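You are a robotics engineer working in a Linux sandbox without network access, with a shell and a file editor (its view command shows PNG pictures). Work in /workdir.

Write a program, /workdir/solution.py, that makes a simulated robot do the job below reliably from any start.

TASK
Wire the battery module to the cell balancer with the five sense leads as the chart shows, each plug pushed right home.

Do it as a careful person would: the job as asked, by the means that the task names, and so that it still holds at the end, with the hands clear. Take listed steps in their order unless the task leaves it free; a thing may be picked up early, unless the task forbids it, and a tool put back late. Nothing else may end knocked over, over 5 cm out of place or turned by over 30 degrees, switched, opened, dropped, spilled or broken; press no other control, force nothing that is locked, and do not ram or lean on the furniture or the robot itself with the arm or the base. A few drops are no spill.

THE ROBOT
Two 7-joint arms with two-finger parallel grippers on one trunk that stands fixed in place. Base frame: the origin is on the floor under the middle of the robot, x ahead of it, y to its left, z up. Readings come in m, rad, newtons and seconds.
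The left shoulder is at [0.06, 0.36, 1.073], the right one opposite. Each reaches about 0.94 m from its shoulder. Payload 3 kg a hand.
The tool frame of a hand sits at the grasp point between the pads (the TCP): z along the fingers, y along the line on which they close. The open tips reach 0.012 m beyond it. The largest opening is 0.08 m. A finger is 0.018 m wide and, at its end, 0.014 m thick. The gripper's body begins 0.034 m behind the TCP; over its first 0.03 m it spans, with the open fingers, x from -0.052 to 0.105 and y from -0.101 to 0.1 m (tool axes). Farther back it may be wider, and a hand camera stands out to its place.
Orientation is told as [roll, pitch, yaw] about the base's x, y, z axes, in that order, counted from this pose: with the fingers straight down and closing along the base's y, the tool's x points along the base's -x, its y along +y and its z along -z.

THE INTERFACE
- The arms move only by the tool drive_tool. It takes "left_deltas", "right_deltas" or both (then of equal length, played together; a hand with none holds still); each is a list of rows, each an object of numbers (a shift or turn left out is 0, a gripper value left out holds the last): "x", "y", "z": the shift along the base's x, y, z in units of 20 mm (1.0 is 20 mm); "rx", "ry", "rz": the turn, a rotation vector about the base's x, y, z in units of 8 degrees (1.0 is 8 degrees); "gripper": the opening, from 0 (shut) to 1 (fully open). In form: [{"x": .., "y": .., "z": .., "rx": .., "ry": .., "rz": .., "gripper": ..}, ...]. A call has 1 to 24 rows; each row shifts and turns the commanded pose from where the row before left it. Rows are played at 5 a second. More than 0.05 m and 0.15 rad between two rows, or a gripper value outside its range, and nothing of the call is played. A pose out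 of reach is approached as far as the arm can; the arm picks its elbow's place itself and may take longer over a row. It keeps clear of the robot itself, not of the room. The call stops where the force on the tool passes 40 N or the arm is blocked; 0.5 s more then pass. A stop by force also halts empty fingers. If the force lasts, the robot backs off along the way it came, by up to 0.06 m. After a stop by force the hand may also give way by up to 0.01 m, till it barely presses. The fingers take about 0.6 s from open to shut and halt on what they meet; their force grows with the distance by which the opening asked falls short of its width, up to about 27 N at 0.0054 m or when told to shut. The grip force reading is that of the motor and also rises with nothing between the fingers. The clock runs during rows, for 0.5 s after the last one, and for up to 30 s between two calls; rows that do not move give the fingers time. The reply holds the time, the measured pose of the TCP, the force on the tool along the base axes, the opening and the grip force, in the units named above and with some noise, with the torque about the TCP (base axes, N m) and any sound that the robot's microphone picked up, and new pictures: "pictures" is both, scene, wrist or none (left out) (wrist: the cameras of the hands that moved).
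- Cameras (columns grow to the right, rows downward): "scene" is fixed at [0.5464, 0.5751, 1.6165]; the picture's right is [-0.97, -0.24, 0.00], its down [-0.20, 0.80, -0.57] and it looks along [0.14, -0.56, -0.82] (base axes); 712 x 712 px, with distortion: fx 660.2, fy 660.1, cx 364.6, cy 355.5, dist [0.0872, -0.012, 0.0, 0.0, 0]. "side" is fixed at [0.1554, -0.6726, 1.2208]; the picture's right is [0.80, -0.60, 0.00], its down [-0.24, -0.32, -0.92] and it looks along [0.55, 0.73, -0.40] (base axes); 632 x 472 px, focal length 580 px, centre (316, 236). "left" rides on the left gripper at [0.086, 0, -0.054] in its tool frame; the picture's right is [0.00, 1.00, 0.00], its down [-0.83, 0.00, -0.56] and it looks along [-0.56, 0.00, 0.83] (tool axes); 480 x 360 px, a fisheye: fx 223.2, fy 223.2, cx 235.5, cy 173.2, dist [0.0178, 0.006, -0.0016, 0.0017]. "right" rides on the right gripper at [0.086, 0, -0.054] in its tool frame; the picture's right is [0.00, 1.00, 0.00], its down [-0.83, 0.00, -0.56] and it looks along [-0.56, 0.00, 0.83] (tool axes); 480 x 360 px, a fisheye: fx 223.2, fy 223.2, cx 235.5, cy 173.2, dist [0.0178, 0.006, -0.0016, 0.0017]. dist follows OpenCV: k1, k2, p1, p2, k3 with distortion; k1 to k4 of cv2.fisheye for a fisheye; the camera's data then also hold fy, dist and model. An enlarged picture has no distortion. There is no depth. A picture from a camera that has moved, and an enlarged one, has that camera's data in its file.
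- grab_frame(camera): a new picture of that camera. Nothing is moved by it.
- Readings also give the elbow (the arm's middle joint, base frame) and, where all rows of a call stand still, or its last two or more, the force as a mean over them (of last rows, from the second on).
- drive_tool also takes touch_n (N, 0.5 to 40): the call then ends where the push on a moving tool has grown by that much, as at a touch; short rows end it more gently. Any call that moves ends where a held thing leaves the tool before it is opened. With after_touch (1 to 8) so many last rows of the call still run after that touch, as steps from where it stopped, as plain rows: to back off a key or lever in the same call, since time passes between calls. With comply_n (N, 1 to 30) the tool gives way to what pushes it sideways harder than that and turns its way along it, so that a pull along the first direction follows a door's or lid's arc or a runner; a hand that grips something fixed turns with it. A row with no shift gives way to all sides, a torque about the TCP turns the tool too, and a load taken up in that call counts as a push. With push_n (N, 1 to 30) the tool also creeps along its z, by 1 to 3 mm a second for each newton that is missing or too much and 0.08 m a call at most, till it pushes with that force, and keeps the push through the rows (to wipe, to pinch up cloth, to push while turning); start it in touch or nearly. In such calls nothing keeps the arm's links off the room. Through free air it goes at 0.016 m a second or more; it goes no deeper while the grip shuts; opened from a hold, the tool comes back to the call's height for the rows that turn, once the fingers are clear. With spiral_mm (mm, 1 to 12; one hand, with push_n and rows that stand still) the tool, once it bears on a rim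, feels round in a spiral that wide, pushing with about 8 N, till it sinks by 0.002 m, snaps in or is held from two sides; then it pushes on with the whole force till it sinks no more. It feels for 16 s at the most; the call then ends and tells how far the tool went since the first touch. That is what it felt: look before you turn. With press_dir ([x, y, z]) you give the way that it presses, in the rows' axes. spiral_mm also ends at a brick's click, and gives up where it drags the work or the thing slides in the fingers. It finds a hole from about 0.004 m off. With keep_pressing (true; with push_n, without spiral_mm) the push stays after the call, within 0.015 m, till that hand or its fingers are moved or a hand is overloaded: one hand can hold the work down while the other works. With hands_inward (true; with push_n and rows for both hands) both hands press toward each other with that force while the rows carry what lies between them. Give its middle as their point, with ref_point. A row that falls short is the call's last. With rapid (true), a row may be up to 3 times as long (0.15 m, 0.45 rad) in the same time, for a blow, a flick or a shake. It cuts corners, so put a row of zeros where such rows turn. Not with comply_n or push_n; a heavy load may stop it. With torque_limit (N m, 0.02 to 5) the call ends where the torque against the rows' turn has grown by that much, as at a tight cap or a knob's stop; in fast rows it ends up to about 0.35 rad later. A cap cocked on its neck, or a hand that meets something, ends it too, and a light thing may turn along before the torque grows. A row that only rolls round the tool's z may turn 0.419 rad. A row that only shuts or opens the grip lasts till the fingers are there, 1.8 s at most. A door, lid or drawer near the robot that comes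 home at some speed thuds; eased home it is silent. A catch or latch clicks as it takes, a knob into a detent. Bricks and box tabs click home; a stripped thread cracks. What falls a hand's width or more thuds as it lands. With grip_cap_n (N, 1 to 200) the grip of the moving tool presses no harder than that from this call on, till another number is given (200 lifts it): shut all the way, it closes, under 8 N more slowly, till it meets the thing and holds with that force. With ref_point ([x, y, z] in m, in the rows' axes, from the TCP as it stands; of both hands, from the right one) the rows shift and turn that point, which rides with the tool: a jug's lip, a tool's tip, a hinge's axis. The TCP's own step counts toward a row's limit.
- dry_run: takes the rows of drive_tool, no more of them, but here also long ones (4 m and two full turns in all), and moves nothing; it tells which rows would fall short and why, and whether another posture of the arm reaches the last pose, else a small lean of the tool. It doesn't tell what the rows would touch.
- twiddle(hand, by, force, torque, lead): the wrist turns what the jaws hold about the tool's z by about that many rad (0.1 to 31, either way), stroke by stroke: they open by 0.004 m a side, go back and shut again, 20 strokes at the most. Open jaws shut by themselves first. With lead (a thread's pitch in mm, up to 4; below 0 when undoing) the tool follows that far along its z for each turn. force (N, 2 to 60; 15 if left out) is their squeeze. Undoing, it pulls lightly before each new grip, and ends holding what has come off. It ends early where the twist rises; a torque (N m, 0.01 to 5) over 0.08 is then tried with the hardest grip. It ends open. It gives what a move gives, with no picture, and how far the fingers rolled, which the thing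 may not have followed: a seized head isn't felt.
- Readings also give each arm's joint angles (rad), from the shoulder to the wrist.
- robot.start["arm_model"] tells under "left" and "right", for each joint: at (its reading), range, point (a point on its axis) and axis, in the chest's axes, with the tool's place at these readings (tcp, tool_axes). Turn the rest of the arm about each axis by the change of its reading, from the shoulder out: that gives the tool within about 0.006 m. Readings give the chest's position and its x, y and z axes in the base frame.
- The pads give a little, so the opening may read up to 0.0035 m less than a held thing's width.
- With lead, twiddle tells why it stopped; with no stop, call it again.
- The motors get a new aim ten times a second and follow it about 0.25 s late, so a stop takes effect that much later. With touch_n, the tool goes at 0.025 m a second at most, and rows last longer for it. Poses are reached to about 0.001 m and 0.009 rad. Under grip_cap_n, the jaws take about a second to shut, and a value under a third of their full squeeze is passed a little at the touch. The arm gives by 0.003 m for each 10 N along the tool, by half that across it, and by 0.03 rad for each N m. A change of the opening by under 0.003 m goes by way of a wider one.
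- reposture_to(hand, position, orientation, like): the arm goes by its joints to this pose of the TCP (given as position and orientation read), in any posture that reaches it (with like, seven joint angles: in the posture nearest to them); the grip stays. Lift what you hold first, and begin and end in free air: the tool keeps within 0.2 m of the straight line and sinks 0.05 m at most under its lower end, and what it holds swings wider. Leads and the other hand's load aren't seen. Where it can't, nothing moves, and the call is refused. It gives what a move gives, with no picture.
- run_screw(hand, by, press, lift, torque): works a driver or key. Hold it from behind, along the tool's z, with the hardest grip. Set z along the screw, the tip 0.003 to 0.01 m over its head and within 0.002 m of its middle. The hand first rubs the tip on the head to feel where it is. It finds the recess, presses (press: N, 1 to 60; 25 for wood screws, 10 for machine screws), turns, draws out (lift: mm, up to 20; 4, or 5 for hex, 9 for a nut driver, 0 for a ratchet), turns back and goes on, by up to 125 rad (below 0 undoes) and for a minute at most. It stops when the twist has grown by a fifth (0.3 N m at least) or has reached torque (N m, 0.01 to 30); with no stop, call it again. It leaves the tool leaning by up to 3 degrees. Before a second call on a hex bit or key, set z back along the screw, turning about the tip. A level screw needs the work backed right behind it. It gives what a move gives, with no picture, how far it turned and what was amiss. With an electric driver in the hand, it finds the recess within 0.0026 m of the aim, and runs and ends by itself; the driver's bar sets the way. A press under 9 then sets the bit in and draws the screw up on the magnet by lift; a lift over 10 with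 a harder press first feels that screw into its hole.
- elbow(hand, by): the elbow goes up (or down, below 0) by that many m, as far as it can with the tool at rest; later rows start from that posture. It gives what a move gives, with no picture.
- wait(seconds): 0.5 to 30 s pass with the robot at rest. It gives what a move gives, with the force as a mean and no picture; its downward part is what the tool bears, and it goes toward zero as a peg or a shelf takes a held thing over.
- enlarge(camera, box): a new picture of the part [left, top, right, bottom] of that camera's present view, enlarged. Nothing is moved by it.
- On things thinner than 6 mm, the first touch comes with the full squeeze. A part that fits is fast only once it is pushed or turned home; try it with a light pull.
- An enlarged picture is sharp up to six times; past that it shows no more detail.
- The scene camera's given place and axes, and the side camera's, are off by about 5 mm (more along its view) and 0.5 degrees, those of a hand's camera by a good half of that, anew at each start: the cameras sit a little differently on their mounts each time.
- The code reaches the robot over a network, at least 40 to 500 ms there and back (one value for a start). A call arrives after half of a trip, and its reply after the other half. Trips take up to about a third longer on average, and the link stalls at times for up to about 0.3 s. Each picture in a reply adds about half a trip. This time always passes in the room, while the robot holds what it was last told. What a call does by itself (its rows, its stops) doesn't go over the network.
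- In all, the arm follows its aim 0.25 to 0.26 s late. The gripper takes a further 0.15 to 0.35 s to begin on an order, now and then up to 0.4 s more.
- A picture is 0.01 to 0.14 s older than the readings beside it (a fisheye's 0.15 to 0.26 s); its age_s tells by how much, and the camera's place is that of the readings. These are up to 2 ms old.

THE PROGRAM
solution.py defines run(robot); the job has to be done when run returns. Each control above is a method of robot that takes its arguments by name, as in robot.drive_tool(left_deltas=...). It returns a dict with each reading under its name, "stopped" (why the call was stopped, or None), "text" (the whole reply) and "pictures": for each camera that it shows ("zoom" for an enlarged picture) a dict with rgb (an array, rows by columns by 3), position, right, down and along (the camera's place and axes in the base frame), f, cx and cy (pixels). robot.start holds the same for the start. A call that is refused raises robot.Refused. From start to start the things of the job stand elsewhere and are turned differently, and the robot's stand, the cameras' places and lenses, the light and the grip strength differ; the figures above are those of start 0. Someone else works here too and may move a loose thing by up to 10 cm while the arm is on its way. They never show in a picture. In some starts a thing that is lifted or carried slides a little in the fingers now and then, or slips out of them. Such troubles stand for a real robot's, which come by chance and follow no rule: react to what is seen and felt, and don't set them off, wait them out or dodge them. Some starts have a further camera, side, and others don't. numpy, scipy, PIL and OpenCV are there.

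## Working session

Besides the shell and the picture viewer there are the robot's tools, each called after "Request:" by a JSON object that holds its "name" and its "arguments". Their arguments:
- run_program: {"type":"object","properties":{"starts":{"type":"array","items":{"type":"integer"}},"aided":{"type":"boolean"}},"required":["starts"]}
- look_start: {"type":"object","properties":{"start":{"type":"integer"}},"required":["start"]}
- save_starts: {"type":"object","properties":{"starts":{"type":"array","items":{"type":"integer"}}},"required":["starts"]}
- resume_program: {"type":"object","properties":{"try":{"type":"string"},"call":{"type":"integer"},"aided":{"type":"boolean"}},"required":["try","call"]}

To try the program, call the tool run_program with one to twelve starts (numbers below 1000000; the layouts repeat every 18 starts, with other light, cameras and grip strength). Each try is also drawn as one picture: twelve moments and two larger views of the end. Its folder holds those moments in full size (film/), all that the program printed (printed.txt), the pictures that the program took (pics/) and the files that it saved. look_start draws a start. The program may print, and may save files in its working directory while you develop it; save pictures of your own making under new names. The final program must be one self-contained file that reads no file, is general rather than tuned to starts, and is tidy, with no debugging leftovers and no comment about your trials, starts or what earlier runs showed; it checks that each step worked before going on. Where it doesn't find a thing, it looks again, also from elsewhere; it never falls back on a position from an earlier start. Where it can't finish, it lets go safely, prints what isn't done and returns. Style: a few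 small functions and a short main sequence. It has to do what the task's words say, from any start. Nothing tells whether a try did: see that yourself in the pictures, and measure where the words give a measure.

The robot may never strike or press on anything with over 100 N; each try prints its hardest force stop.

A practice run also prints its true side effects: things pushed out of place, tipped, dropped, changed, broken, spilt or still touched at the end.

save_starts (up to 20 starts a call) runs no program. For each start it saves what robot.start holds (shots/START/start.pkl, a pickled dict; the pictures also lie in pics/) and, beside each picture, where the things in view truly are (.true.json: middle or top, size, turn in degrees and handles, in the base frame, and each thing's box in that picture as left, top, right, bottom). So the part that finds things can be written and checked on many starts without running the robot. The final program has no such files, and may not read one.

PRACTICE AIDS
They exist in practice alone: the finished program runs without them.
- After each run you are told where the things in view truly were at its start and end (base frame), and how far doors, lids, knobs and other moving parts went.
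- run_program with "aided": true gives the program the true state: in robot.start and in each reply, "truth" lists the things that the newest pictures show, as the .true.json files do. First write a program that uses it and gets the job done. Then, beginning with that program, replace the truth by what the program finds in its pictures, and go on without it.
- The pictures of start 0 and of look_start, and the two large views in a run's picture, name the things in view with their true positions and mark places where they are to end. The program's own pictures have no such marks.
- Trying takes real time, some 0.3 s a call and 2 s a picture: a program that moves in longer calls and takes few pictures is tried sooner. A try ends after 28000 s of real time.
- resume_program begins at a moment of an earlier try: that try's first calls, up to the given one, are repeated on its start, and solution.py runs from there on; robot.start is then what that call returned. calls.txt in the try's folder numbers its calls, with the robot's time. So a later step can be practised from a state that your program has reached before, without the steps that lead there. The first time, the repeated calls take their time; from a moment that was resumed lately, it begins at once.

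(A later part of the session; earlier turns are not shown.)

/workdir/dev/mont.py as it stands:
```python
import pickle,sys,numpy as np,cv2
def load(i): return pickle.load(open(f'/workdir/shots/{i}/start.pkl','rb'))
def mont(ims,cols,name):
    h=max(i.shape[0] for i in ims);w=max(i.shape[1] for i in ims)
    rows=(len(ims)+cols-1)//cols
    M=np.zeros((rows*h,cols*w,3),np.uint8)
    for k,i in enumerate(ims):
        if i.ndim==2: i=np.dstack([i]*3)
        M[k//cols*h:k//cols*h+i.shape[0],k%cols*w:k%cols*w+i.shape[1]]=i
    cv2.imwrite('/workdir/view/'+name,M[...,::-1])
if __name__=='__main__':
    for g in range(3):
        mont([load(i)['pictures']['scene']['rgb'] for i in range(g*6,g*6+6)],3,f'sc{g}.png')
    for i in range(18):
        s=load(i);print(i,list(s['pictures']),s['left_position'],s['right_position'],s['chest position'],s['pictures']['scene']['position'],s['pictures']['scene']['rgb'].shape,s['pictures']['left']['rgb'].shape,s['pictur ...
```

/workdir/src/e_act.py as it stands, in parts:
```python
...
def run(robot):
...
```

Request:
{"name": "run_program", "arguments": {"starts": [412,413,414,415,416,417,418,419,420,421,422,426]}}

```text
start 412: the program ran to its end; ended at 609 s after 310 calls; force stops 0; side effects: none; picture: runs/034_start412/film.png
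truly, at the start (base frame, m): black sense lead middle [0.651, -0.017, 0.742]; black plug middle [0.648, 0.255, 0.747], turned -179.0 degrees; black plug middle [0.653, -0.289, 0.747], turned -180.0 degrees; white sense lead middle [0.575, 0.094, 0.742]; white plug middle [0.588, 0.365, 0.747], turned 177.0 degrees; white plug middle [0.562, -0.178, 0.747], turned 177.0 degrees; yellow sense lead middle [0.702, 0.094, 0.742]; yellow plug middle [0.692, 0.365, 0.747], turned -177.0 degrees; yellow plug middle [0.715, -0.177, 0.747], turned -178.0 degrees; blue sense lead middle [0.625, 0.081, 0.742]; blue plug middle [0.641, 0.352, 0.747], turned 177.0 degrees; blue plug middle [0.609, -0.191, 0.747], turned 177.0 degrees; red sense lead middle [0.681, 0.012, 0.743]; red plug middle [0.709, 0.276, 0.747], turned -179.0 degrees; red plug middle [0.692, -0.254, 0.747], turned 176.0 degrees
truly, at the end (base frame, m): black sense lead middle [0.664, 0.06, 0.76]; black plug middle [0.76, 0.255, 0.79], turned -47.0 degrees; black plug middle [0.76, -0.045, 0.79], turned -90.0 degrees; white sense lead middle [0.637, 0.062, 0.761]; white plug middle [0.76, 0.215, 0.79], turned 90.0 degrees; white plug middle [0.76, -0.085, 0.79], turned -90.0 degrees; yellow sense lead middle [0.641, 0.035, 0.76]; yellow plug middle [0.76, 0.175, 0.79], turned 90.0 degrees; yellow plug middle [0.76, -0.125, 0.79], turned -90.0 degrees; blue sense lead middle [0.642, 0.006, 0.762]; blue plug middle [0.76, 0.135, 0.79], turned 90.0 degrees; blue plug middle [0.76, -0.165, 0.79], turned 99.0 degrees; red sense lead middle [0.647, -0.03, 0.761]; red plug middle [0.76, 0.095, 0.79], turned 90.0 degrees; red plug middle [0.76, -0.205, 0.79], turned -90.0 degrees
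All five leads are plugged in.
{'shift': 5, 'trouble': 1, 'plug_in': 10}

start 413: the program ran to its end; ended at 1145 s after 503 calls; force stops 3, the hardest at 55 N; side effects: none; picture: runs/034_start413/film.png
truly, at the start (base frame, m): black sense lead middle [0.645, 0.266, 0.742]; black plug middle [0.635, 0.538, 0.747], turned -178.0 degrees; black plug middle [0.655, -0.006, 0.747], turned -178.0 degrees; white sense lead middle [0.576, 0.313, 0.742]; white plug middle [0.587, 0.585, 0.747], turned 178.0 degrees; white plug middle [0.566, 0.041, 0.747], turned 178.0 degrees; yellow sense lead middle [0.714, 0.271, 0.742]; yellow plug middle [0.707, 0.543, 0.747], turned -174.0 degrees; yellow plug middle [0.722, 0.0, 0.747], turned -179.0 degrees; blue sense lead middle [0.676, 0.116, 0.742]; blue plug middle [0.669, 0.388, 0.747], turned -179.0 degrees; blue plug middle [0.683, -0.156, 0.747], turned -179.0 degrees; red sense lead middle [0.73, 0.14, 0.744]; red plug middle [0.648, 0.396, 0.748], turned -155.0 degrees; red plug middle [0.77, -0.128, 0.747], turned -173.0 degrees
truly, at the end (base frame, m): black sense lead middle [0.7, 0.28, 0.78]; black plug middle [0.76, 0.455, 0.79], turned 90.0 degrees; black plug middle [0.76, 0.155, 0.79], turned -90.0 degrees; white sense lead middle [0.658, 0.262, 0.763]; white plug middle [0.76, 0.415, 0.79], turned 90.0 degrees; white plug middle [0.76, 0.115, 0.79], turned -90.0 degrees; yellow sense lead middle [0.688, 0.243, 0.796]; yellow plug middle [0.759, 0.375, 0.79], turned 86.0 degrees; yellow plug middle [0.759, 0.075, 0.79], turned -90.0 degrees; blue sense lead middle [0.656, 0.161, 0.758]; blue plug middle [0.76, 0.335, 0.79], turned 90.0 degrees; blue plug middle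 [0.76, 0.035, 0.79], turned -90.0 degrees; red sense lead middle [0.684, 0.16, 0.757]; red plug middle [0.76, 0.295, 0.79], turned 90.0 degrees; red plug middle [0.76, -0.005, 0.79], turned -90.0 degrees
All five leads are plugged in.
{'shift': 5, 'trouble': 6, 'haul': 1, 'plug_in': 16, 'make_way': 1, 'press': 3}

start 414: the program ran to its end; ended at 644 s after 296 calls; force stops 0; side effects: none; picture: runs/034_start414/film.png
truly, at the start (base frame, m): black sense lead middle [0.662, 0.114, 0.743]; black plug middle [0.657, 0.385, 0.747], turned -178.0 degrees; black plug middle [0.722, -0.144, 0.752], turned -148.0 degrees; white sense lead middle [0.569, -0.016, 0.742]; white plug middle [0.562, 0.255, 0.747], turned -179.0 degrees; white plug middle [0.575, -0.288, 0.747], turned -179.0 degrees; yellow sense lead middle [0.726, 0.069, 0.742]; yellow plug middle [0.731, 0.341, 0.747], turned 179.0 degrees; yellow plug middle [0.72, -0.203, 0.747], turned 179.0 degrees; blue sense lead middle [0.663, -0.123, 0.742]; blue plug middle [0.625, 0.147, 0.747], turned -172.0 degrees; blue plug middle [0.701, -0.392, 0.747], turned -172.0 degrees; red sense lead middle [0.674, -0.02, 0.743]; red plug middle [0.693, 0.249, 0.747], turned 175.0 degrees; red plug middle [0.646, -0.287, 0.747], turned 175.0 degrees
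truly, at the end (base frame, m): black sense lead middle [0.644, 0.09, 0.759]; black plug middle [0.76, 0.255, 0.79], turned 90.0 degrees; black plug middle [0.76, -0.045, 0.79], turned -90.0 degrees; white sense lead middle [0.637, 0.069, 0.76]; white plug middle [0.76, 0.215, 0.79], turned 90.0 degrees; white plug middle [0.76, -0.085, 0.79], turned -90.0 degrees; yellow sense lead middle [0.639, 0.036, 0.76]; yellow plug middle [0.76, 0.175, 0.79], turned 90.0 degrees; yellow plug middle [0.76, -0.125, 0.79], turned -90.0 degrees; blue sense lead middle [0.649, -0.04, 0.763]; blue plug middle [0.76, 0.135, 0.79], turned 92.0 degrees; blue plug middle [0.76, -0.165, 0.79], turned -90.0 degrees; red sense lead middle [0.649, -0.04, 0.757]; red plug middle [0.76, 0.095, 0.79], turned 90.0 degrees; red plug middle [0.76, -0.205, 0.79], turned -90.0 degrees
All five leads are plugged in.
{'shift': 4, 'trouble': 1, 'plug_in': 10}

start 415: the program ran to its end; ended at 860 s after 429 calls; force stops 2, the hardest at 40 N; side effects: none; picture: runs/034_start415/film.png
truly, at the start (base frame, m): black sense lead middle [0.713, 0.302, 0.742]; black plug middle [0.77, 0.568, 0.747], turned 168.0 degrees; black plug middle [0.655, 0.036, 0.747], turned 168.0 degrees; white sense lead middle [0.592, 0.32, 0.742]; white plug middle [0.593, 0.588, 0.747], turned -180.0 degrees; white plug middle [0.592, 0.062, 0.747], turned 155.0 degrees; yellow sense lead middle [0.757, 0.173, 0.742]; yellow plug middle [0.716, 0.441, 0.747], turned -164.0 degrees; yellow plug middle [0.776, -0.098, 0.747], turned -176.0 degrees; blue sense lead middle [0.568, 0.229, 0.743]; blue plug middle [0.613, 0.493, 0.747], turned 175.0 degrees; blue plug middle [0.566,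 -0.035, 0.747], turned 180.0 degrees; red sense lead middle [0.703, 0.057, 0.743]; red plug middle [0.708, 0.329, 0.747], turned -179.0 degrees; red plug middle [0.677, -0.213, 0.747], turned 173.0 degrees
truly, at the end (base frame, m): black sense lead middle [0.646, 0.277, 0.76]; black plug middle [0.76, 0.455, 0.79], turned 54.0 degrees; black plug middle [0.76, 0.155, 0.79], turned -90.0 degrees; white sense lead middle [0.638, 0.265, 0.76]; white plug middle [0.76, 0.415, 0.79], turned 90.0 degrees; white plug middle [0.76, 0.115, 0.79], turned -90.0 degrees; yellow sense lead middle [0.645, 0.218, 0.757]; yellow plug middle [0.76, 0.375, 0.79], turned 90.0 degrees; yellow plug middle [0.76, 0.075, 0.79], turned -90.0 degrees; blue sense lead middle [0.683, 0.208, 0.775]; blue plug middle [0.76, 0.335, 0.79], turned 90.0 degrees; blue plug middle [0.76, 0.035, 0.79], turned -90.0 degrees; red sense lead middle [0.676, 0.115, 0.766]; red plug middle [0.76, 0.295, 0.79], turned 110.0 degrees; red plug middle [0.76, -0.005, 0.79], turned -90.0 degrees
All five leads are plugged in.
{'shift': 5, 'plug_in': 14, 'trouble': 4}

start 416: the program ran to its end; ended at 683 s after 334 calls; force stops 0; side effects: none; picture: runs/034_start416/film.png
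truly, at the start (base frame, m): black sense lead middle [0.643, 0.286, 0.742]; black plug middle [0.627, 0.555, 0.747], turned 175.0 degrees; black plug middle [0.666, 0.017, 0.747], turned -176.0 degrees; white sense lead middle [0.651, 0.327, 0.743]; white plug middle [0.681, 0.597, 0.747], turned 170.0 degrees; white plug middle [0.593, 0.064, 0.749], turned 162.0 degrees; yellow sense lead middle [0.741, 0.315, 0.742]; yellow plug middle [0.77, 0.585, 0.747], turned 174.0 degrees; yellow plug middle [0.712, 0.044, 0.747], turned 174.0 degrees; blue sense lead middle [0.593, 0.229, 0.742]; blue plug middle [0.597, 0.499, 0.747], turned -179.0 degrees; blue plug middle [0.601, -0.042, 0.747], turned 176.0 degrees; red sense lead middle [0.697, 0.215, 0.742]; red plug middle [0.708, 0.487, 0.747], turned 178.0 degrees; red plug middle [0.686, -0.056, 0.747], turned 178.0 degrees
truly, at the end (base frame, m): black sense lead middle [0.644, 0.285, 0.76]; black plug middle [0.76, 0.455, 0.79], turned 90.0 degrees; black plug middle [0.76, 0.155, 0.79], turned -90.0 degrees; white sense lead middle [0.644, 0.287, 0.76]; white plug middle [0.76, 0.415, 0.79], turned 90.0 degrees; white plug middle [0.76, 0.115, 0.79], turned 109.0 degrees; yellow sense lead middle [0.646, 0.241, 0.761]; yellow plug middle [0.76, 0.375, 0.79], turned 90.0 degrees; yellow plug middle [0.76, 0.075, 0.79], turned -90.0 degrees; blue sense lead middle [0.637, 0.187, 0.762]; blue plug middle [0.76, 0.335, 0.79], turned 90.0 degrees; blue plug middle [0.76, 0.035, 0.79], turned -90.0 degrees; red sense lead middle [0.64, 0.152, 0.759]; red plug middle [0.76, 0.295, 0.79], turned 90.0 degrees; red plug middle [0.76, -0.005, 0.79], turned -90.0 degrees
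All five leads are plugged in.
{'shift': 5, 'plug_in': 10}

start 417: the program ran to its end; ended at 600 s after 289 calls; force stops 0; side effects: none; picture: runs/034_start417/film.png
truly, at the start (base frame, m): black sense lead middle [0.662, 0.159, 0.743]; black plug middle [0.684, 0.427, 0.747], turned 174.0 degrees; black plug middle [0.638, -0.109, 0.747], turned 176.0 degrees; white sense lead middle [0.615, 0.253, 0.742]; white plug middle [0.637, 0.524, 0.747], turned 175.0 degrees; white plug middle [0.592, -0.018, 0.747], turned 175.0 degrees; yellow sense lead middle [0.754, 0.091, 0.742]; yellow plug middle [0.74, 0.363, 0.747], turned -177.0 degrees; yellow plug middle [0.769, -0.18, 0.747], turned -177.0 degrees; blue sense lead middle [0.628, 0.084, 0.743]; blue plug middle [0.639, 0.355, 0.747], turned 178.0 degrees; blue plug middle [0.618, -0.186, 0.747], turned 172.0 degrees; red sense lead middle [0.633, -0.008, 0.742]; red plug middle [0.69, 0.257, 0.747], turned 170.0 degrees; red plug middle [0.576, -0.274, 0.747], turned 168.0 degrees
truly, at the end (base frame, m): black sense lead middle [0.648, 0.175, 0.764]; black plug middle [0.76, 0.355, 0.79], turned 90.0 degrees; black plug middle [0.76, 0.054, 0.79], turned -89.0 degrees; white sense lead middle [0.639, 0.177, 0.761]; white plug middle [0.76, 0.315, 0.79], turned 90.0 degrees; white plug middle [0.76, 0.015, 0.79], turned -62.0 degrees; yellow sense lead middle [0.668, 0.088, 0.757]; yellow plug middle [0.76, 0.274, 0.79], turned -104.0 degrees; yellow plug middle [0.76, -0.025, 0.79], turned -91.0 degrees; blue sense lead middle [0.64, 0.081, 0.76]; blue plug middle [0.76, 0.235, 0.79], turned 90.0 degrees; blue plug middle [0.76, -0.065, 0.79], turned -90.0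 degrees; red sense lead middle [0.641, 0.034, 0.759]; red plug middle [0.76, 0.195, 0.79], turned 90.0 degrees; red plug middle [0.76, -0.105, 0.79], turned -90.0 degrees
All five leads are plugged in.
{'shift': 2, 'haul': 1, 'plug_in': 10}

start 418: the program ran to its end; ended at 1074 s after 469 calls; force stops 0; side effects: none; picture: runs/034_start418/film.png
truly, at the start (base frame, m): black sense lead middle [0.76, 0.265, 0.742]; black plug middle [0.772, 0.537, 0.747], turned 177.0 degrees; black plug middle [0.747, -0.006, 0.747], turned 177.0 degrees; white sense lead middle [0.628, 0.211, 0.742]; white plug middle [0.622, 0.483, 0.747], turned -179.0 degrees; white plug middle [0.635, -0.061, 0.747], turned -179.0 degrees; yellow sense lead middle [0.723, 0.188, 0.742]; yellow plug middle [0.726, 0.458, 0.747], turned -179.0 degrees; yellow plug middle [0.722, -0.082, 0.747], turned 176.0 degrees; blue sense lead middle [0.704, 0.001, 0.744]; blue plug middle [0.746, 0.266, 0.747], turned -178.0 degrees; blue plug middle [0.655, -0.265, 0.747], turned 171.0 degrees; red sense lead middle [0.696, 0.032, 0.742]; red plug middle [0.699, 0.3, 0.747], turned -178.0 degrees; red plug middle [0.701, -0.236, 0.747], turned 179.0 degrees
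truly, at the end (base frame, m): black sense lead middle [0.643, 0.21, 0.764]; black plug middle [0.76, 0.055, 0.79], turned -90.0 degrees; black plug middle [0.76, 0.355, 0.79], turned -87.0 degrees; white sense lead middle [0.645, 0.182, 0.758]; white plug middle [0.76, 0.315, 0.79], turned 90.0 degrees; white plug middle [0.76, 0.015, 0.79], turned -90.0 degrees; yellow sense lead middle [0.647, 0.145, 0.758]; yellow plug middle [0.76, 0.275, 0.79], turned 90.0 degrees; yellow plug middle [0.76, -0.025, 0.79], turned -90.0 degrees; blue sense lead middle [0.66, 0.083, 0.769]; blue plug middle [0.76, 0.235, 0.79], turned -33.0 degrees; blue plug middle [0.76, -0.065, 0.79], turned -68.0 degrees; red sense lead middle [0.653, 0.05, 0.757]; red plug middle [0.76, 0.195, 0.79], turned 90.0 degrees; red plug middle [0.76, -0.105, 0.79], turned -90.0 degrees
All five leads are plugged in.
{'shift': 6, 'trouble': 4, 'haul': 4, 'plug_in': 12, 'hoist': 1}

start 419: the program ran to its end; ended at 732 s after 330 calls; force stops 0; side effects: none; picture: runs/034_start419/film.png
truly, at the start (base frame, m): black sense lead middle [0.748, 0.225, 0.742]; black plug middle [0.753, 0.496, 0.747], turned 179.0 degrees; black plug middle [0.744, -0.047, 0.747], turned 179.0 degrees; white sense lead middle [0.652, 0.192, 0.742]; white plug middle [0.663, 0.464, 0.747], turned 177.0 degrees; white plug middle [0.657, -0.079, 0.747], turned -176.0 degrees; yellow sense lead middle [0.732, 0.143, 0.743]; yellow plug middle [0.74, 0.414, 0.747], turned 179.0 degrees; yellow plug middle [0.725, -0.129, 0.747], turned -174.0 degrees; blue sense lead middle [0.63, -0.004, 0.742]; blue plug middle [0.612, 0.267, 0.747], turned -176.0 degrees; blue plug middle [0.649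, -0.275, 0.747], turned -176.0 degrees; red sense lead middle [0.729, -0.049, 0.742]; red plug middle [0.68, 0.218, 0.747], turned -169.0 degrees; red plug middle [0.78, -0.315, 0.747], turned -169.0 degrees
truly, at the end (base frame, m): black sense lead middle [0.646, 0.171, 0.756]; black plug middle [0.76, 0.305, 0.79], turned 90.0 degrees; black plug middle [0.76, 0.005, 0.79], turned -90.0 degrees; white sense lead middle [0.651, 0.138, 0.758]; white plug middle [0.76, 0.265, 0.79], turned 90.0 degrees; white plug middle [0.76, -0.035, 0.79], turned -91.0 degrees; yellow sense lead middle [0.654, 0.106, 0.759]; yellow plug middle [0.76, 0.225, 0.79], turned 90.0 degrees; yellow plug middle [0.76, -0.075, 0.79], turned -101.0 degrees; blue sense lead middle [0.638, 0.031, 0.759]; blue plug middle [0.76, 0.185, 0.79], turned 90.0 degrees; blue plug middle [0.76, -0.115, 0.79], turned -90.0 degrees; red sense lead middle [0.636, -0.004, 0.76]; red plug middle [0.76, 0.145, 0.79], turned 90.0 degrees; red plug middle [0.76, -0.155, 0.79], turned -70.0 degrees
All five leads are plugged in.
{'shift': 4, 'haul': 1, 'plug_in': 10}

start 420: the program ran to its end; ended at 667 s after 341 calls; force stops 0; side effects: none; picture: runs/034_start420/film.png
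truly, at the start (base frame, m): black sense lead middle [0.731, 0.115, 0.742]; black plug middle [0.74, 0.387, 0.747], turned 178.0 degrees; black plug middle [0.722, -0.157, 0.747], turned 178.0 degrees; white sense lead middle [0.622, 0.258, 0.742]; white plug middle [0.644, 0.529, 0.747], turned 175.0 degrees; white plug middle [0.599, -0.013, 0.747], turned 175.0 degrees; yellow sense lead middle [0.711, 0.231, 0.742]; yellow plug middle [0.709, 0.503, 0.747], turned -180.0 degrees; yellow plug middle [0.713, -0.04, 0.747], turned -180.0 degrees; blue sense lead middle [0.57, 0.068, 0.742]; blue plug middle [0.569, 0.34, 0.747], turned -180.0 degrees; blue plug middle [0.571, -0.204, 0.747], turned -180.0 degrees; red sense lead middle [0.662, 0.017, 0.742]; red plug middle [0.695, 0.287, 0.747], turned 173.0 degrees; red plug middle [0.63, -0.253, 0.747], turned 173.0 degrees
truly, at the end (base frame, m): black sense lead middle [0.648, 0.223, 0.764]; black plug middle [0.76, 0.405, 0.79], turned 90.0 degrees; black plug middle [0.76, 0.105, 0.79], turned -90.0 degrees; white sense lead middle [0.639, 0.219, 0.757]; white plug middle [0.76, 0.365, 0.79], turned 90.0 degrees; white plug middle [0.76, 0.065, 0.79], turned -90.0 degrees; yellow sense lead middle [0.642, 0.191, 0.759]; yellow plug middle [0.76, 0.325, 0.79], turned 90.0 degrees; yellow plug middle [0.76, 0.025, 0.79], turned -90.0 degrees; blue sense lead middle [0.649, 0.168, 0.763]; blue plug middle [0.76, 0.285, 0.79], turned 90.0 degrees; blue plug middle [0.76, -0.015, 0.79], turned -91.0 degrees; red sense lead middle [0.64, 0.082, 0.76]; red plug middle [0.76, 0.245, 0.79], turned 90.0 degrees; red plug middle [0.76, -0.055, 0.79], turned -90.0 degrees
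All five leads are plugged in.
{'shift': 4, 'trouble': 3, 'haul': 1, 'plug_in': 11}

start 421: the program ran to its end; ended at 924 s after 418 calls; force stops 0; side effects: none; picture: runs/034_start421/film.png
truly, at the start (base frame, m): black sense lead middle [0.658, 0.272, 0.742]; black plug middle [0.656, 0.544, 0.747], turned -180.0 degrees; black plug middle [0.66, 0.0, 0.747], turned -180.0 degrees; white sense lead middle [0.581, 0.275, 0.742]; white plug middle [0.577, 0.546, 0.747], turned -179.0 degrees; white plug middle [0.585, 0.003, 0.747], turned -175.0 degrees; yellow sense lead middle [0.742, 0.269, 0.743]; yellow plug middle [0.777, 0.536, 0.747], turned 159.0 degrees; yellow plug middle [0.714, -0.001, 0.747], turned 172.0 degrees; blue sense lead middle [0.605, 0.153, 0.742]; blue plug middle [0.62, 0.425, 0.747], turned 177.0 degrees; blue plug middle [0.587, -0.118, 0.747], turned 175.0 degrees; red sense lead middle [0.713, 0.152, 0.742]; red plug middle [0.697, 0.423, 0.747], turned -177.0 degrees; red plug middle [0.729, -0.119, 0.747], turned -177.0 degrees
truly, at the end (base frame, m): black sense lead middle [0.642, 0.317, 0.758]; black plug middle [0.76, 0.455, 0.79], turned 90.0 degrees; black plug middle [0.76, 0.155, 0.79], turned -90.0 degrees; white sense lead middle [0.638, 0.264, 0.76]; white plug middle [0.76, 0.415, 0.79], turned 90.0 degrees; white plug middle [0.76, 0.115, 0.79], turned -90.0 degrees; yellow sense lead middle [0.64, 0.228, 0.758]; yellow plug middle [0.76, 0.375, 0.79], turned 90.0 degrees; yellow plug middle [0.76, 0.075, 0.79], turned -90.0 degrees; blue sense lead middle [0.639, 0.177, 0.758]; blue plug middle [0.76, 0.335, 0.79], turned 90.0 degrees; blue plug middle [0.76, 0.035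, 0.79], turned -90.0 degrees; red sense lead middle [0.651, 0.135, 0.76]; red plug middle [0.76, 0.295, 0.79], turned 90.0 degrees; red plug middle [0.76, -0.005, 0.79], turned -90.0 degrees
All five leads are plugged in.
{'shift': 6, 'haul': 2, 'plug_in': 11, 'trouble': 5}

start 422: the program ran to its end; ended at 718 s after 342 calls; force stops 0; side effects: none; picture: runs/034_start422/film.png
truly, at the start (base frame, m): black sense lead middle [0.71, 0.349, 0.743]; black plug middle [0.754, 0.617, 0.747], turned 170.0 degrees; black plug middle [0.663, 0.082, 0.747], turned 171.0 degrees; white sense lead middle [0.613, 0.298, 0.742]; white plug middle [0.642, 0.568, 0.747], turned 174.0 degrees; white plug middle [0.585, 0.029, 0.747], turned 174.0 degrees; yellow sense lead middle [0.751, 0.267, 0.742]; yellow plug middle [0.777, 0.538, 0.747], turned 172.0 degrees; yellow plug middle [0.727, -0.004, 0.747], turned 175.0 degrees; blue sense lead middle [0.623, 0.23, 0.743]; blue plug middle [0.601, 0.5, 0.747], turned -177.0 degrees; blue plug middle [0.642, -0.04, 0.747], turned -176.0 degrees; red sense lead middle [0.691, 0.217, 0.742]; red plug middle [0.697, 0.485, 0.747], turned 178.0 degrees; red plug middle [0.688, -0.051, 0.747], turned 179.0 degrees
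truly, at the end (base frame, m): black sense lead middle [0.648, 0.33, 0.759]; black plug middle [0.76, 0.455, 0.79], turned 90.0 degrees; black plug middle [0.76, 0.155, 0.79], turned -90.0 degrees; white sense lead middle [0.643, 0.278, 0.758]; white plug middle [0.76, 0.415, 0.79], turned 90.0 degrees; white plug middle [0.76, 0.115, 0.79], turned -90.0 degrees; yellow sense lead middle [0.644, 0.209, 0.76]; yellow plug middle [0.76, 0.375, 0.79], turned 95.0 degrees; yellow plug middle [0.76, 0.075, 0.79], turned -90.0 degrees; blue sense lead middle [0.643, 0.2, 0.759]; blue plug middle [0.76, 0.335, 0.79], turned 90.0 degrees; blue plug middle [0.76, 0.035, 0.79], turned -90.0 degrees; red sense lead middle [0.648, 0.172, 0.763]; red plug middle [0.76, 0.295, 0.79], turned 90.0 degrees; red plug middle [0.76, -0.005, 0.789], turned -14.0 degrees
All five leads are plugged in.
{'shift': 4, 'haul': 1, 'plug_in': 10, 'press': 1}

start 426: the program ran to its end; ended at 663 s after 336 calls; force stops 0; side effects: none; picture: runs/034_start426/film.png
truly, at the start (base frame, m): black sense lead middle [0.642, 0.247, 0.742]; black plug middle [0.645, 0.519, 0.747], turned 179.0 degrees; black plug middle [0.638, -0.025, 0.747], turned 179.0 degrees; white sense lead middle [0.578, 0.148, 0.742]; white plug middle [0.583, 0.419, 0.747], turned 179.0 degrees; white plug middle [0.57, -0.123, 0.747], turned 180.0 degrees; yellow sense lead middle [0.714, 0.227, 0.742]; yellow plug middle [0.686, 0.498, 0.747], turned -174.0 degrees; yellow plug middle [0.741, -0.043, 0.747], turned -174.0 degrees; blue sense lead middle [0.58, 0.05, 0.743]; blue plug middle [0.563, 0.318, 0.747], turned 172.0 degrees; blue plug middle [0.582, -0.216, 0.747],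 turned 165.0 degrees; red sense lead middle [0.685, 0.128, 0.743]; red plug middle [0.607, 0.387, 0.747], turned -151.0 degrees; red plug middle [0.736, -0.139, 0.747], turned -170.0 degrees
truly, at the end (base frame, m): black sense lead middle [0.641, 0.251, 0.759]; black plug middle [0.76, 0.405, 0.79], turned 90.0 degrees; black plug middle [0.76, 0.105, 0.79], turned -89.0 degrees; white sense lead middle [0.64, 0.211, 0.761]; white plug middle [0.76, 0.365, 0.79], turned 90.0 degrees; white plug middle [0.76, 0.065, 0.79], turned -90.0 degrees; yellow sense lead middle [0.646, 0.198, 0.758]; yellow plug middle [0.76, 0.325, 0.79], turned 90.0 degrees; yellow plug middle [0.76, 0.025, 0.79], turned -89.0 degrees; blue sense lead middle [0.639, 0.13, 0.758]; blue plug middle [0.76, 0.285, 0.79], turned 90.0 degrees; blue plug middle [0.76, -0.015, 0.79], turned -90.0 degrees; red sense lead middle [0.643, 0.096, 0.757]; red plug middle [0.76, 0.245, 0.79], turned 90.0 degrees; red plug middle [0.76, -0.055, 0.79], turned -90.0 degrees
All five leads are plugged in.
{'shift': 4, 'haul': 1, 'plug_in': 11, 'trouble': 2}
```

```bash
cd /workdir && cat > dev/t58.py <<'E'
import glob,re,numpy as np,sys
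P=re.compile(r'(\d+) ([\d.]+) drive ([lr]) (\d+) (\[.*?\]) (\[.*?\]) F (\[.*?\]) w ([-\d.]+) q \[.*?\](.*)')
n=0
for f in sorted(glob.glob(f'/workdir/runs/{sys.argv[1]}*/log.txt')):
    L=open(f).read().split('\n'); step=''
    for i,l in enumerate(L):
        if l.startswith('# STEP'): step=l[7:]
        if not l.startswith('# guess'): continue
        seq=[];tr=''
        for m in L[i+1:]:
            if m.startswith('# ends'): break
            if m.startswith('# TROUBLE') and not tr: tr=m[10:50]
            g=P.match(m)
            if g: seq.append(dict(n=int(g[1]),h=g[3],rows=int(g[4]),p=eval(g[5]),F=eval(g[7]),w=float(g[8]),x=g[9]))
        if not seq: continue
        seq=[s for s in seq if s['h']==seq[0]['h']]
        k=[j for j in range(1,len(seq)) if seq[j]['w']<seq[j-1]['w']-0.002 and seq[j]['p'][2]<0.785 and seq[j]['rows']==1]
        n+=1
        ws=[round(s['w']*1e3,1) for s in seq[k[0]:k[0]+5]] if k else []
        stops=[(s['n'],re.findall(r'limit at (\d+)',s['x'])[0]) for s in seq if 'passed its limit' in s['x']]
        if tr or stops or ws and ws[0]>14.5: print(f.split('/')[-2][-3:],seq[0]['n'],step,L[i-1].split(']')[-1],ws,stops or '',tr)
print(n)
E
python3 dev/t58.py 034; for r in 02[1-6] 034; do cat runs/${r}_*/log.txt | grep "^# TROUBLE" | cut -c11-45 | sort | uniq -c | sort -rn; ls -d runs/${r}_* | wc -l; done
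```

```text
412 59 ('balancer', 2) shift right (62, 18, -0.004)  y-87.5 p-0.0 r-1 c0.00 m0.12 [29.4, 29.4, 0.0, 22.0, 22.0]  the plug is not in the fingers as it sho
412 74 ('balancer', 2) shift right (128, 18, 0.004)  y-107.0 p1.5 r-1 c0.00 m0.10 [29.9, 29.9, 10.6, 10.6, 10.6]  
413 50 ('balancer', 2) shift left (118, 18, 0.004)  y-86.2 p0.9 r0 c0.00 m0.10 [28.5, 28.5, 0.2, 22.2, 22.2]  the plug is not in the fingers as it sho
413 242 ('module', 4) plug_in left (28, 18.0, -0.005)  y72.7 p0.1 r-0 c0.00 m0.12 [14.2, 14.2, 1.0, 21.7, 21.7]  the plug is not in the fingers as it sho
413 326 ('module', 4) plug_in left (-28, 18.0, -0.005)  y68.7 p-0.6 r-1 c0.14 m0.12 []  a lead lies over the plug
413 340 ('module', 4) plug_in left (-28, 18.0, -0.005)  y68.7 p-0.9 r-2 c0.14 m0.12 [14.6, 14.5, 12.1, 12.2, 12.1] [(347, '48'), (352, '55')] the left hand did not reach its place (s
413 384 ('module', 0) shift left (128, 18, 0.004)  y89.6 p-4.4 r-2 c0.00 m0.20 [31.9, 31.9, 30.9, 30.9, 30.9]  
413 402 ('module', 4) plug_in left (-15, 18.0, -0.005)  y77.7 p-1.3 r-81 c0.09 m0.11 []  a lead lies over the plug
413 460 ('module', 4) plug_in left (-15, 18.0, -0.005)  y62.8 p-0.5 r-14 c0.14 m0.12 [15.8, 15.8, 10.8, 10.8, 10.7] [(463, '40')] 
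414 58 ('balancer', 0) shift right (52, 18, -0.004)  y-52.4 p-2.3 r-2 c0.00 m0.15 [30.5, 30.5, 29.3, 29.3, 0.0]  the right hand did not reach its place (
415 31 ('module', 4) shift left (242, 18, 0.004)  y89.8 p-2.9 r-2 c0.00 m0.10 [30.6, 30.6, 11.3, 11.3, 11.3]  
415 269 ('balancer', 1) plug_in left (0, 18.0, -0.005)  y-103.9 p1.0 r-0 c0.00 m0.15 [16.2, 11.2, 0.1, 22.0, 22.0] [(274, '40')] the plug is not in the fingers as it sho
415 348 ('module', 4) plug_in left (-28, 18.0, -0.005)  y103.2 p-2.6 r-3 c0.00 m0.10 [13.8, 13.8, 12.4, 12.4, 12.4] [(357, '40')] the left hand did not reach its place (s
415 368 ('module', 4) plug_in left (0, 18.0, -0.005)  y3.7 p0.5 r-46 c0.00 m0.10 [18.3, 18.3, 17.1, 17.1, 17.1]  the plug is not in the fingers as it sho
415 386 ('module', 4) plug_in left (15, 18.0, -0.005)  y0.2 p-0.3 r-58 c0.00 m0.11 [17.8, 17.8, 16.7, 16.7, 16.7]  the plug is not in the fingers as it sho
416 69 ('balancer', 2) shift left (118, 18, 0.004)  y-95.0 p-1.0 r-2 c0.00 m0.10 [31.3, 31.3, 30.4, 30.4, 30.4]  
417 41 ('module', 4) shift left (-52, 18, -0.004)  y78.0 p-1.9 r-2 c0.00 m0.10 [30.2, 30.2, 29.2, 29.2, 29.0]  
418 23 ('module', 4) shift left (242, 18, 0.004)  y90.8 p-0.6 r1 c0.00 m0.10 [29.6, 30.3, 0.0, 22.0, 22.0]  the plug is not in the fingers as it sho
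418 38 ('balancer', 2) shift right (118, 18, 0.004)  y-94.2 p0.3 r-2 c0.00 m0.10 [30.2, 30.2, 0.1, 22.1, 22.1]  the plug is not in the fingers as it sho
418 193 ('module', 3) plug_in left (0, 18.0, -0.005)  y90.6 p-0.2 r-91 c0.15 m0.14 []  a lead lies over the plug
418 236 ('balancer', 1) shift right (0, -42, 0.011)  y-89.1 p-0.3 r4 c0.00 m0.15 [14.8, 14.8, 11.2, 11.2, 11.2]  
418 255 ('module', 2) plug_in left (0, 18.0, -0.005)  y109.0 p0.2 r-1 c0.10 m0.16 []  a lead lies over the plug
419 41 ('balancer', 2) shift right (62, 26, -0.004)  y-79.4 p-2.3 r-4 c0.00 m0.10 [39.1, 39.1, 38.6, 38.6, 38.6]  
420 31 ('module', 4) shift left (-52, 18, -0.004)  y82.2 p-1.3 r-0 c0.00 m0.09 [26.1, 14.2, 0.4, 22.0, 22.0]  the plug is not in the fingers as it sho
420 62 ('balancer', 2) shift right (62, 18, -0.004)  y-78.2 p-0.0 r-2 c0.00 m0.10 [38.3, 38.3, 11.0, 11.0, 11.0]  
420 102 ('module', 4) shift left (-62, 18, -0.004)  y65.8 p-1.7 r-0 c0.00 m0.10 [30.1, 30.1, 0.1, 22.1, 22.1]  the plug is not in the fingers as it sho
420 249 ('module', 0) plug_in left (0, 18.0, -0.005)  y68.0 p2.3 r-0 c0.13 m0.17 []  a lead lies over the plug
421 31 ('module', 4) shift left (232, 18, 0.004)  y94.0 p0.7 r-1 c0.00 m0.11 [30.6, 30.6, 29.4, 29.4, 29.4]  
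421 254 ('balancer', 0) shift left (-15, -32, 0.004)  y-89.6 p3.0 r-2 c0.12 m0.15 []  a lead lies over the plug
421 274 ('balancer', 0) shift left (165, 27, 0.004)  y-89.9 p-0.7 r-0 c0.09 m0.22 []  something lies under the fingers
421 298 ('balancer', 0) shift left (-15, -42, 0.004)  y-89.2 p0.7 r-1 c0.14 m0.15 []  a lead lies over the plug
421 318 ('balancer', 0) shift left (-15, -20, 0.011)  y-89.4 p1.1 r-3 c0.13 m0.17 [25.0, 17.4, 6.9, 21.8, 21.8]  the plug is not in the fingers as it sho
421 337 ('balancer', 0) shift left (0, -32, 0.011)  y-92.4 p3.0 r-1 c0.08 m0.15 []  a lead lies over the plug
426 109 ('balancer', 2) plug_in right (0, 18.0, -0.005)  y-79.6 p-0.2 r67 c0.00 m0.10 [17.2, 17.2, 16.4, 16.1, 16.1]  the plug is not in the fingers as it sho
426 287 ('balancer', 0) shift right (-15, -32, 0.011)  y-90.7 p2.5 r-4 c0.19 m0.16 []  a lead lies over the plug
200
     25 a lead lies over the plug
     13 the plug is not in the fingers as i
     11 there is no room for the hand at th
      9 the plug did not go home
      6 the left hand did not reach its pla
      4 the right hand did not reach its pl
      3 the plug is no longer where it was
      1 the sockets were not found
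      1 something lies under the fingers
72
     12 the plug is not in the fingers as i
      9 a lead lies over the plug
      3 the left hand did not reach its pla
      1 the right hand did not reach its pl
      1 something lies under the fingers
12
```

```bash
cd /workdir && cat dev/show.py; python3 - <<'E'
import glob,re,subprocess
cases=[('034_start413',242),('034_start413',340),('034_start413',460),('034_start415',269),('034_start415',348),('034_start418',236),('034_start421',318),
('021_start257',378),('023_start315',246),('024_start330',295),('025_start336',382),('026_start347',284),('026_start348',310),('026_start348',339),('021_start203',335),('023_start315',138),('024_start315',277),('021_start217',311)]
fs=[]
for r,n in cases:
    ps=sorted(int(re.search(r'p(\d+)\.pkl',f)[1]) for f in glob.glob(f'runs/{r}/p*.pkl'))
    ps=[p for p in ps if p<n]
    if ps: fs.append(f'runs/{r}/p{ps[-1]:03d}.pkl')
print(fs)
subprocess.run(['python3','dev/show.py','a.png','6']+fs)
E
```

```text
import sys,pickle,glob
sys.path.insert(0,'/workdir/dev')
from mont import mont
ims=[]
for f in sys.argv[3:]:
    r=pickle.load(open(f,'rb'))[0]
    ims+= [p['rgb'] for p in r['pictures'].values()]
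mont(ims,int(sys.argv[2]),sys.argv[1])
['runs/034_start413/p241.pkl', 'runs/034_start413/p339.pkl', 'runs/034_start413/p459.pkl', 'runs/034_start415/p268.pkl', 'runs/034_start415/p347.pkl', 'runs/034_start418/p235.pkl', 'runs/034_start421/p317.pkl', 'runs/021_start257/p375.pkl', 'runs/023_start315/p242.pkl', 'runs/024_start330/p291.pkl', 'runs/025_start336/p379.pkl', 'runs/026_start347/p280.pkl', 'runs/026_start348/p306.pkl', 'runs/026_start348/p335.pkl', 'runs/021_start203/p331.pkl', 'runs/023_start315/p134.pkl', 'runs/024_start315/p274.pkl', 'runs/021_start217/p306.pkl']
```

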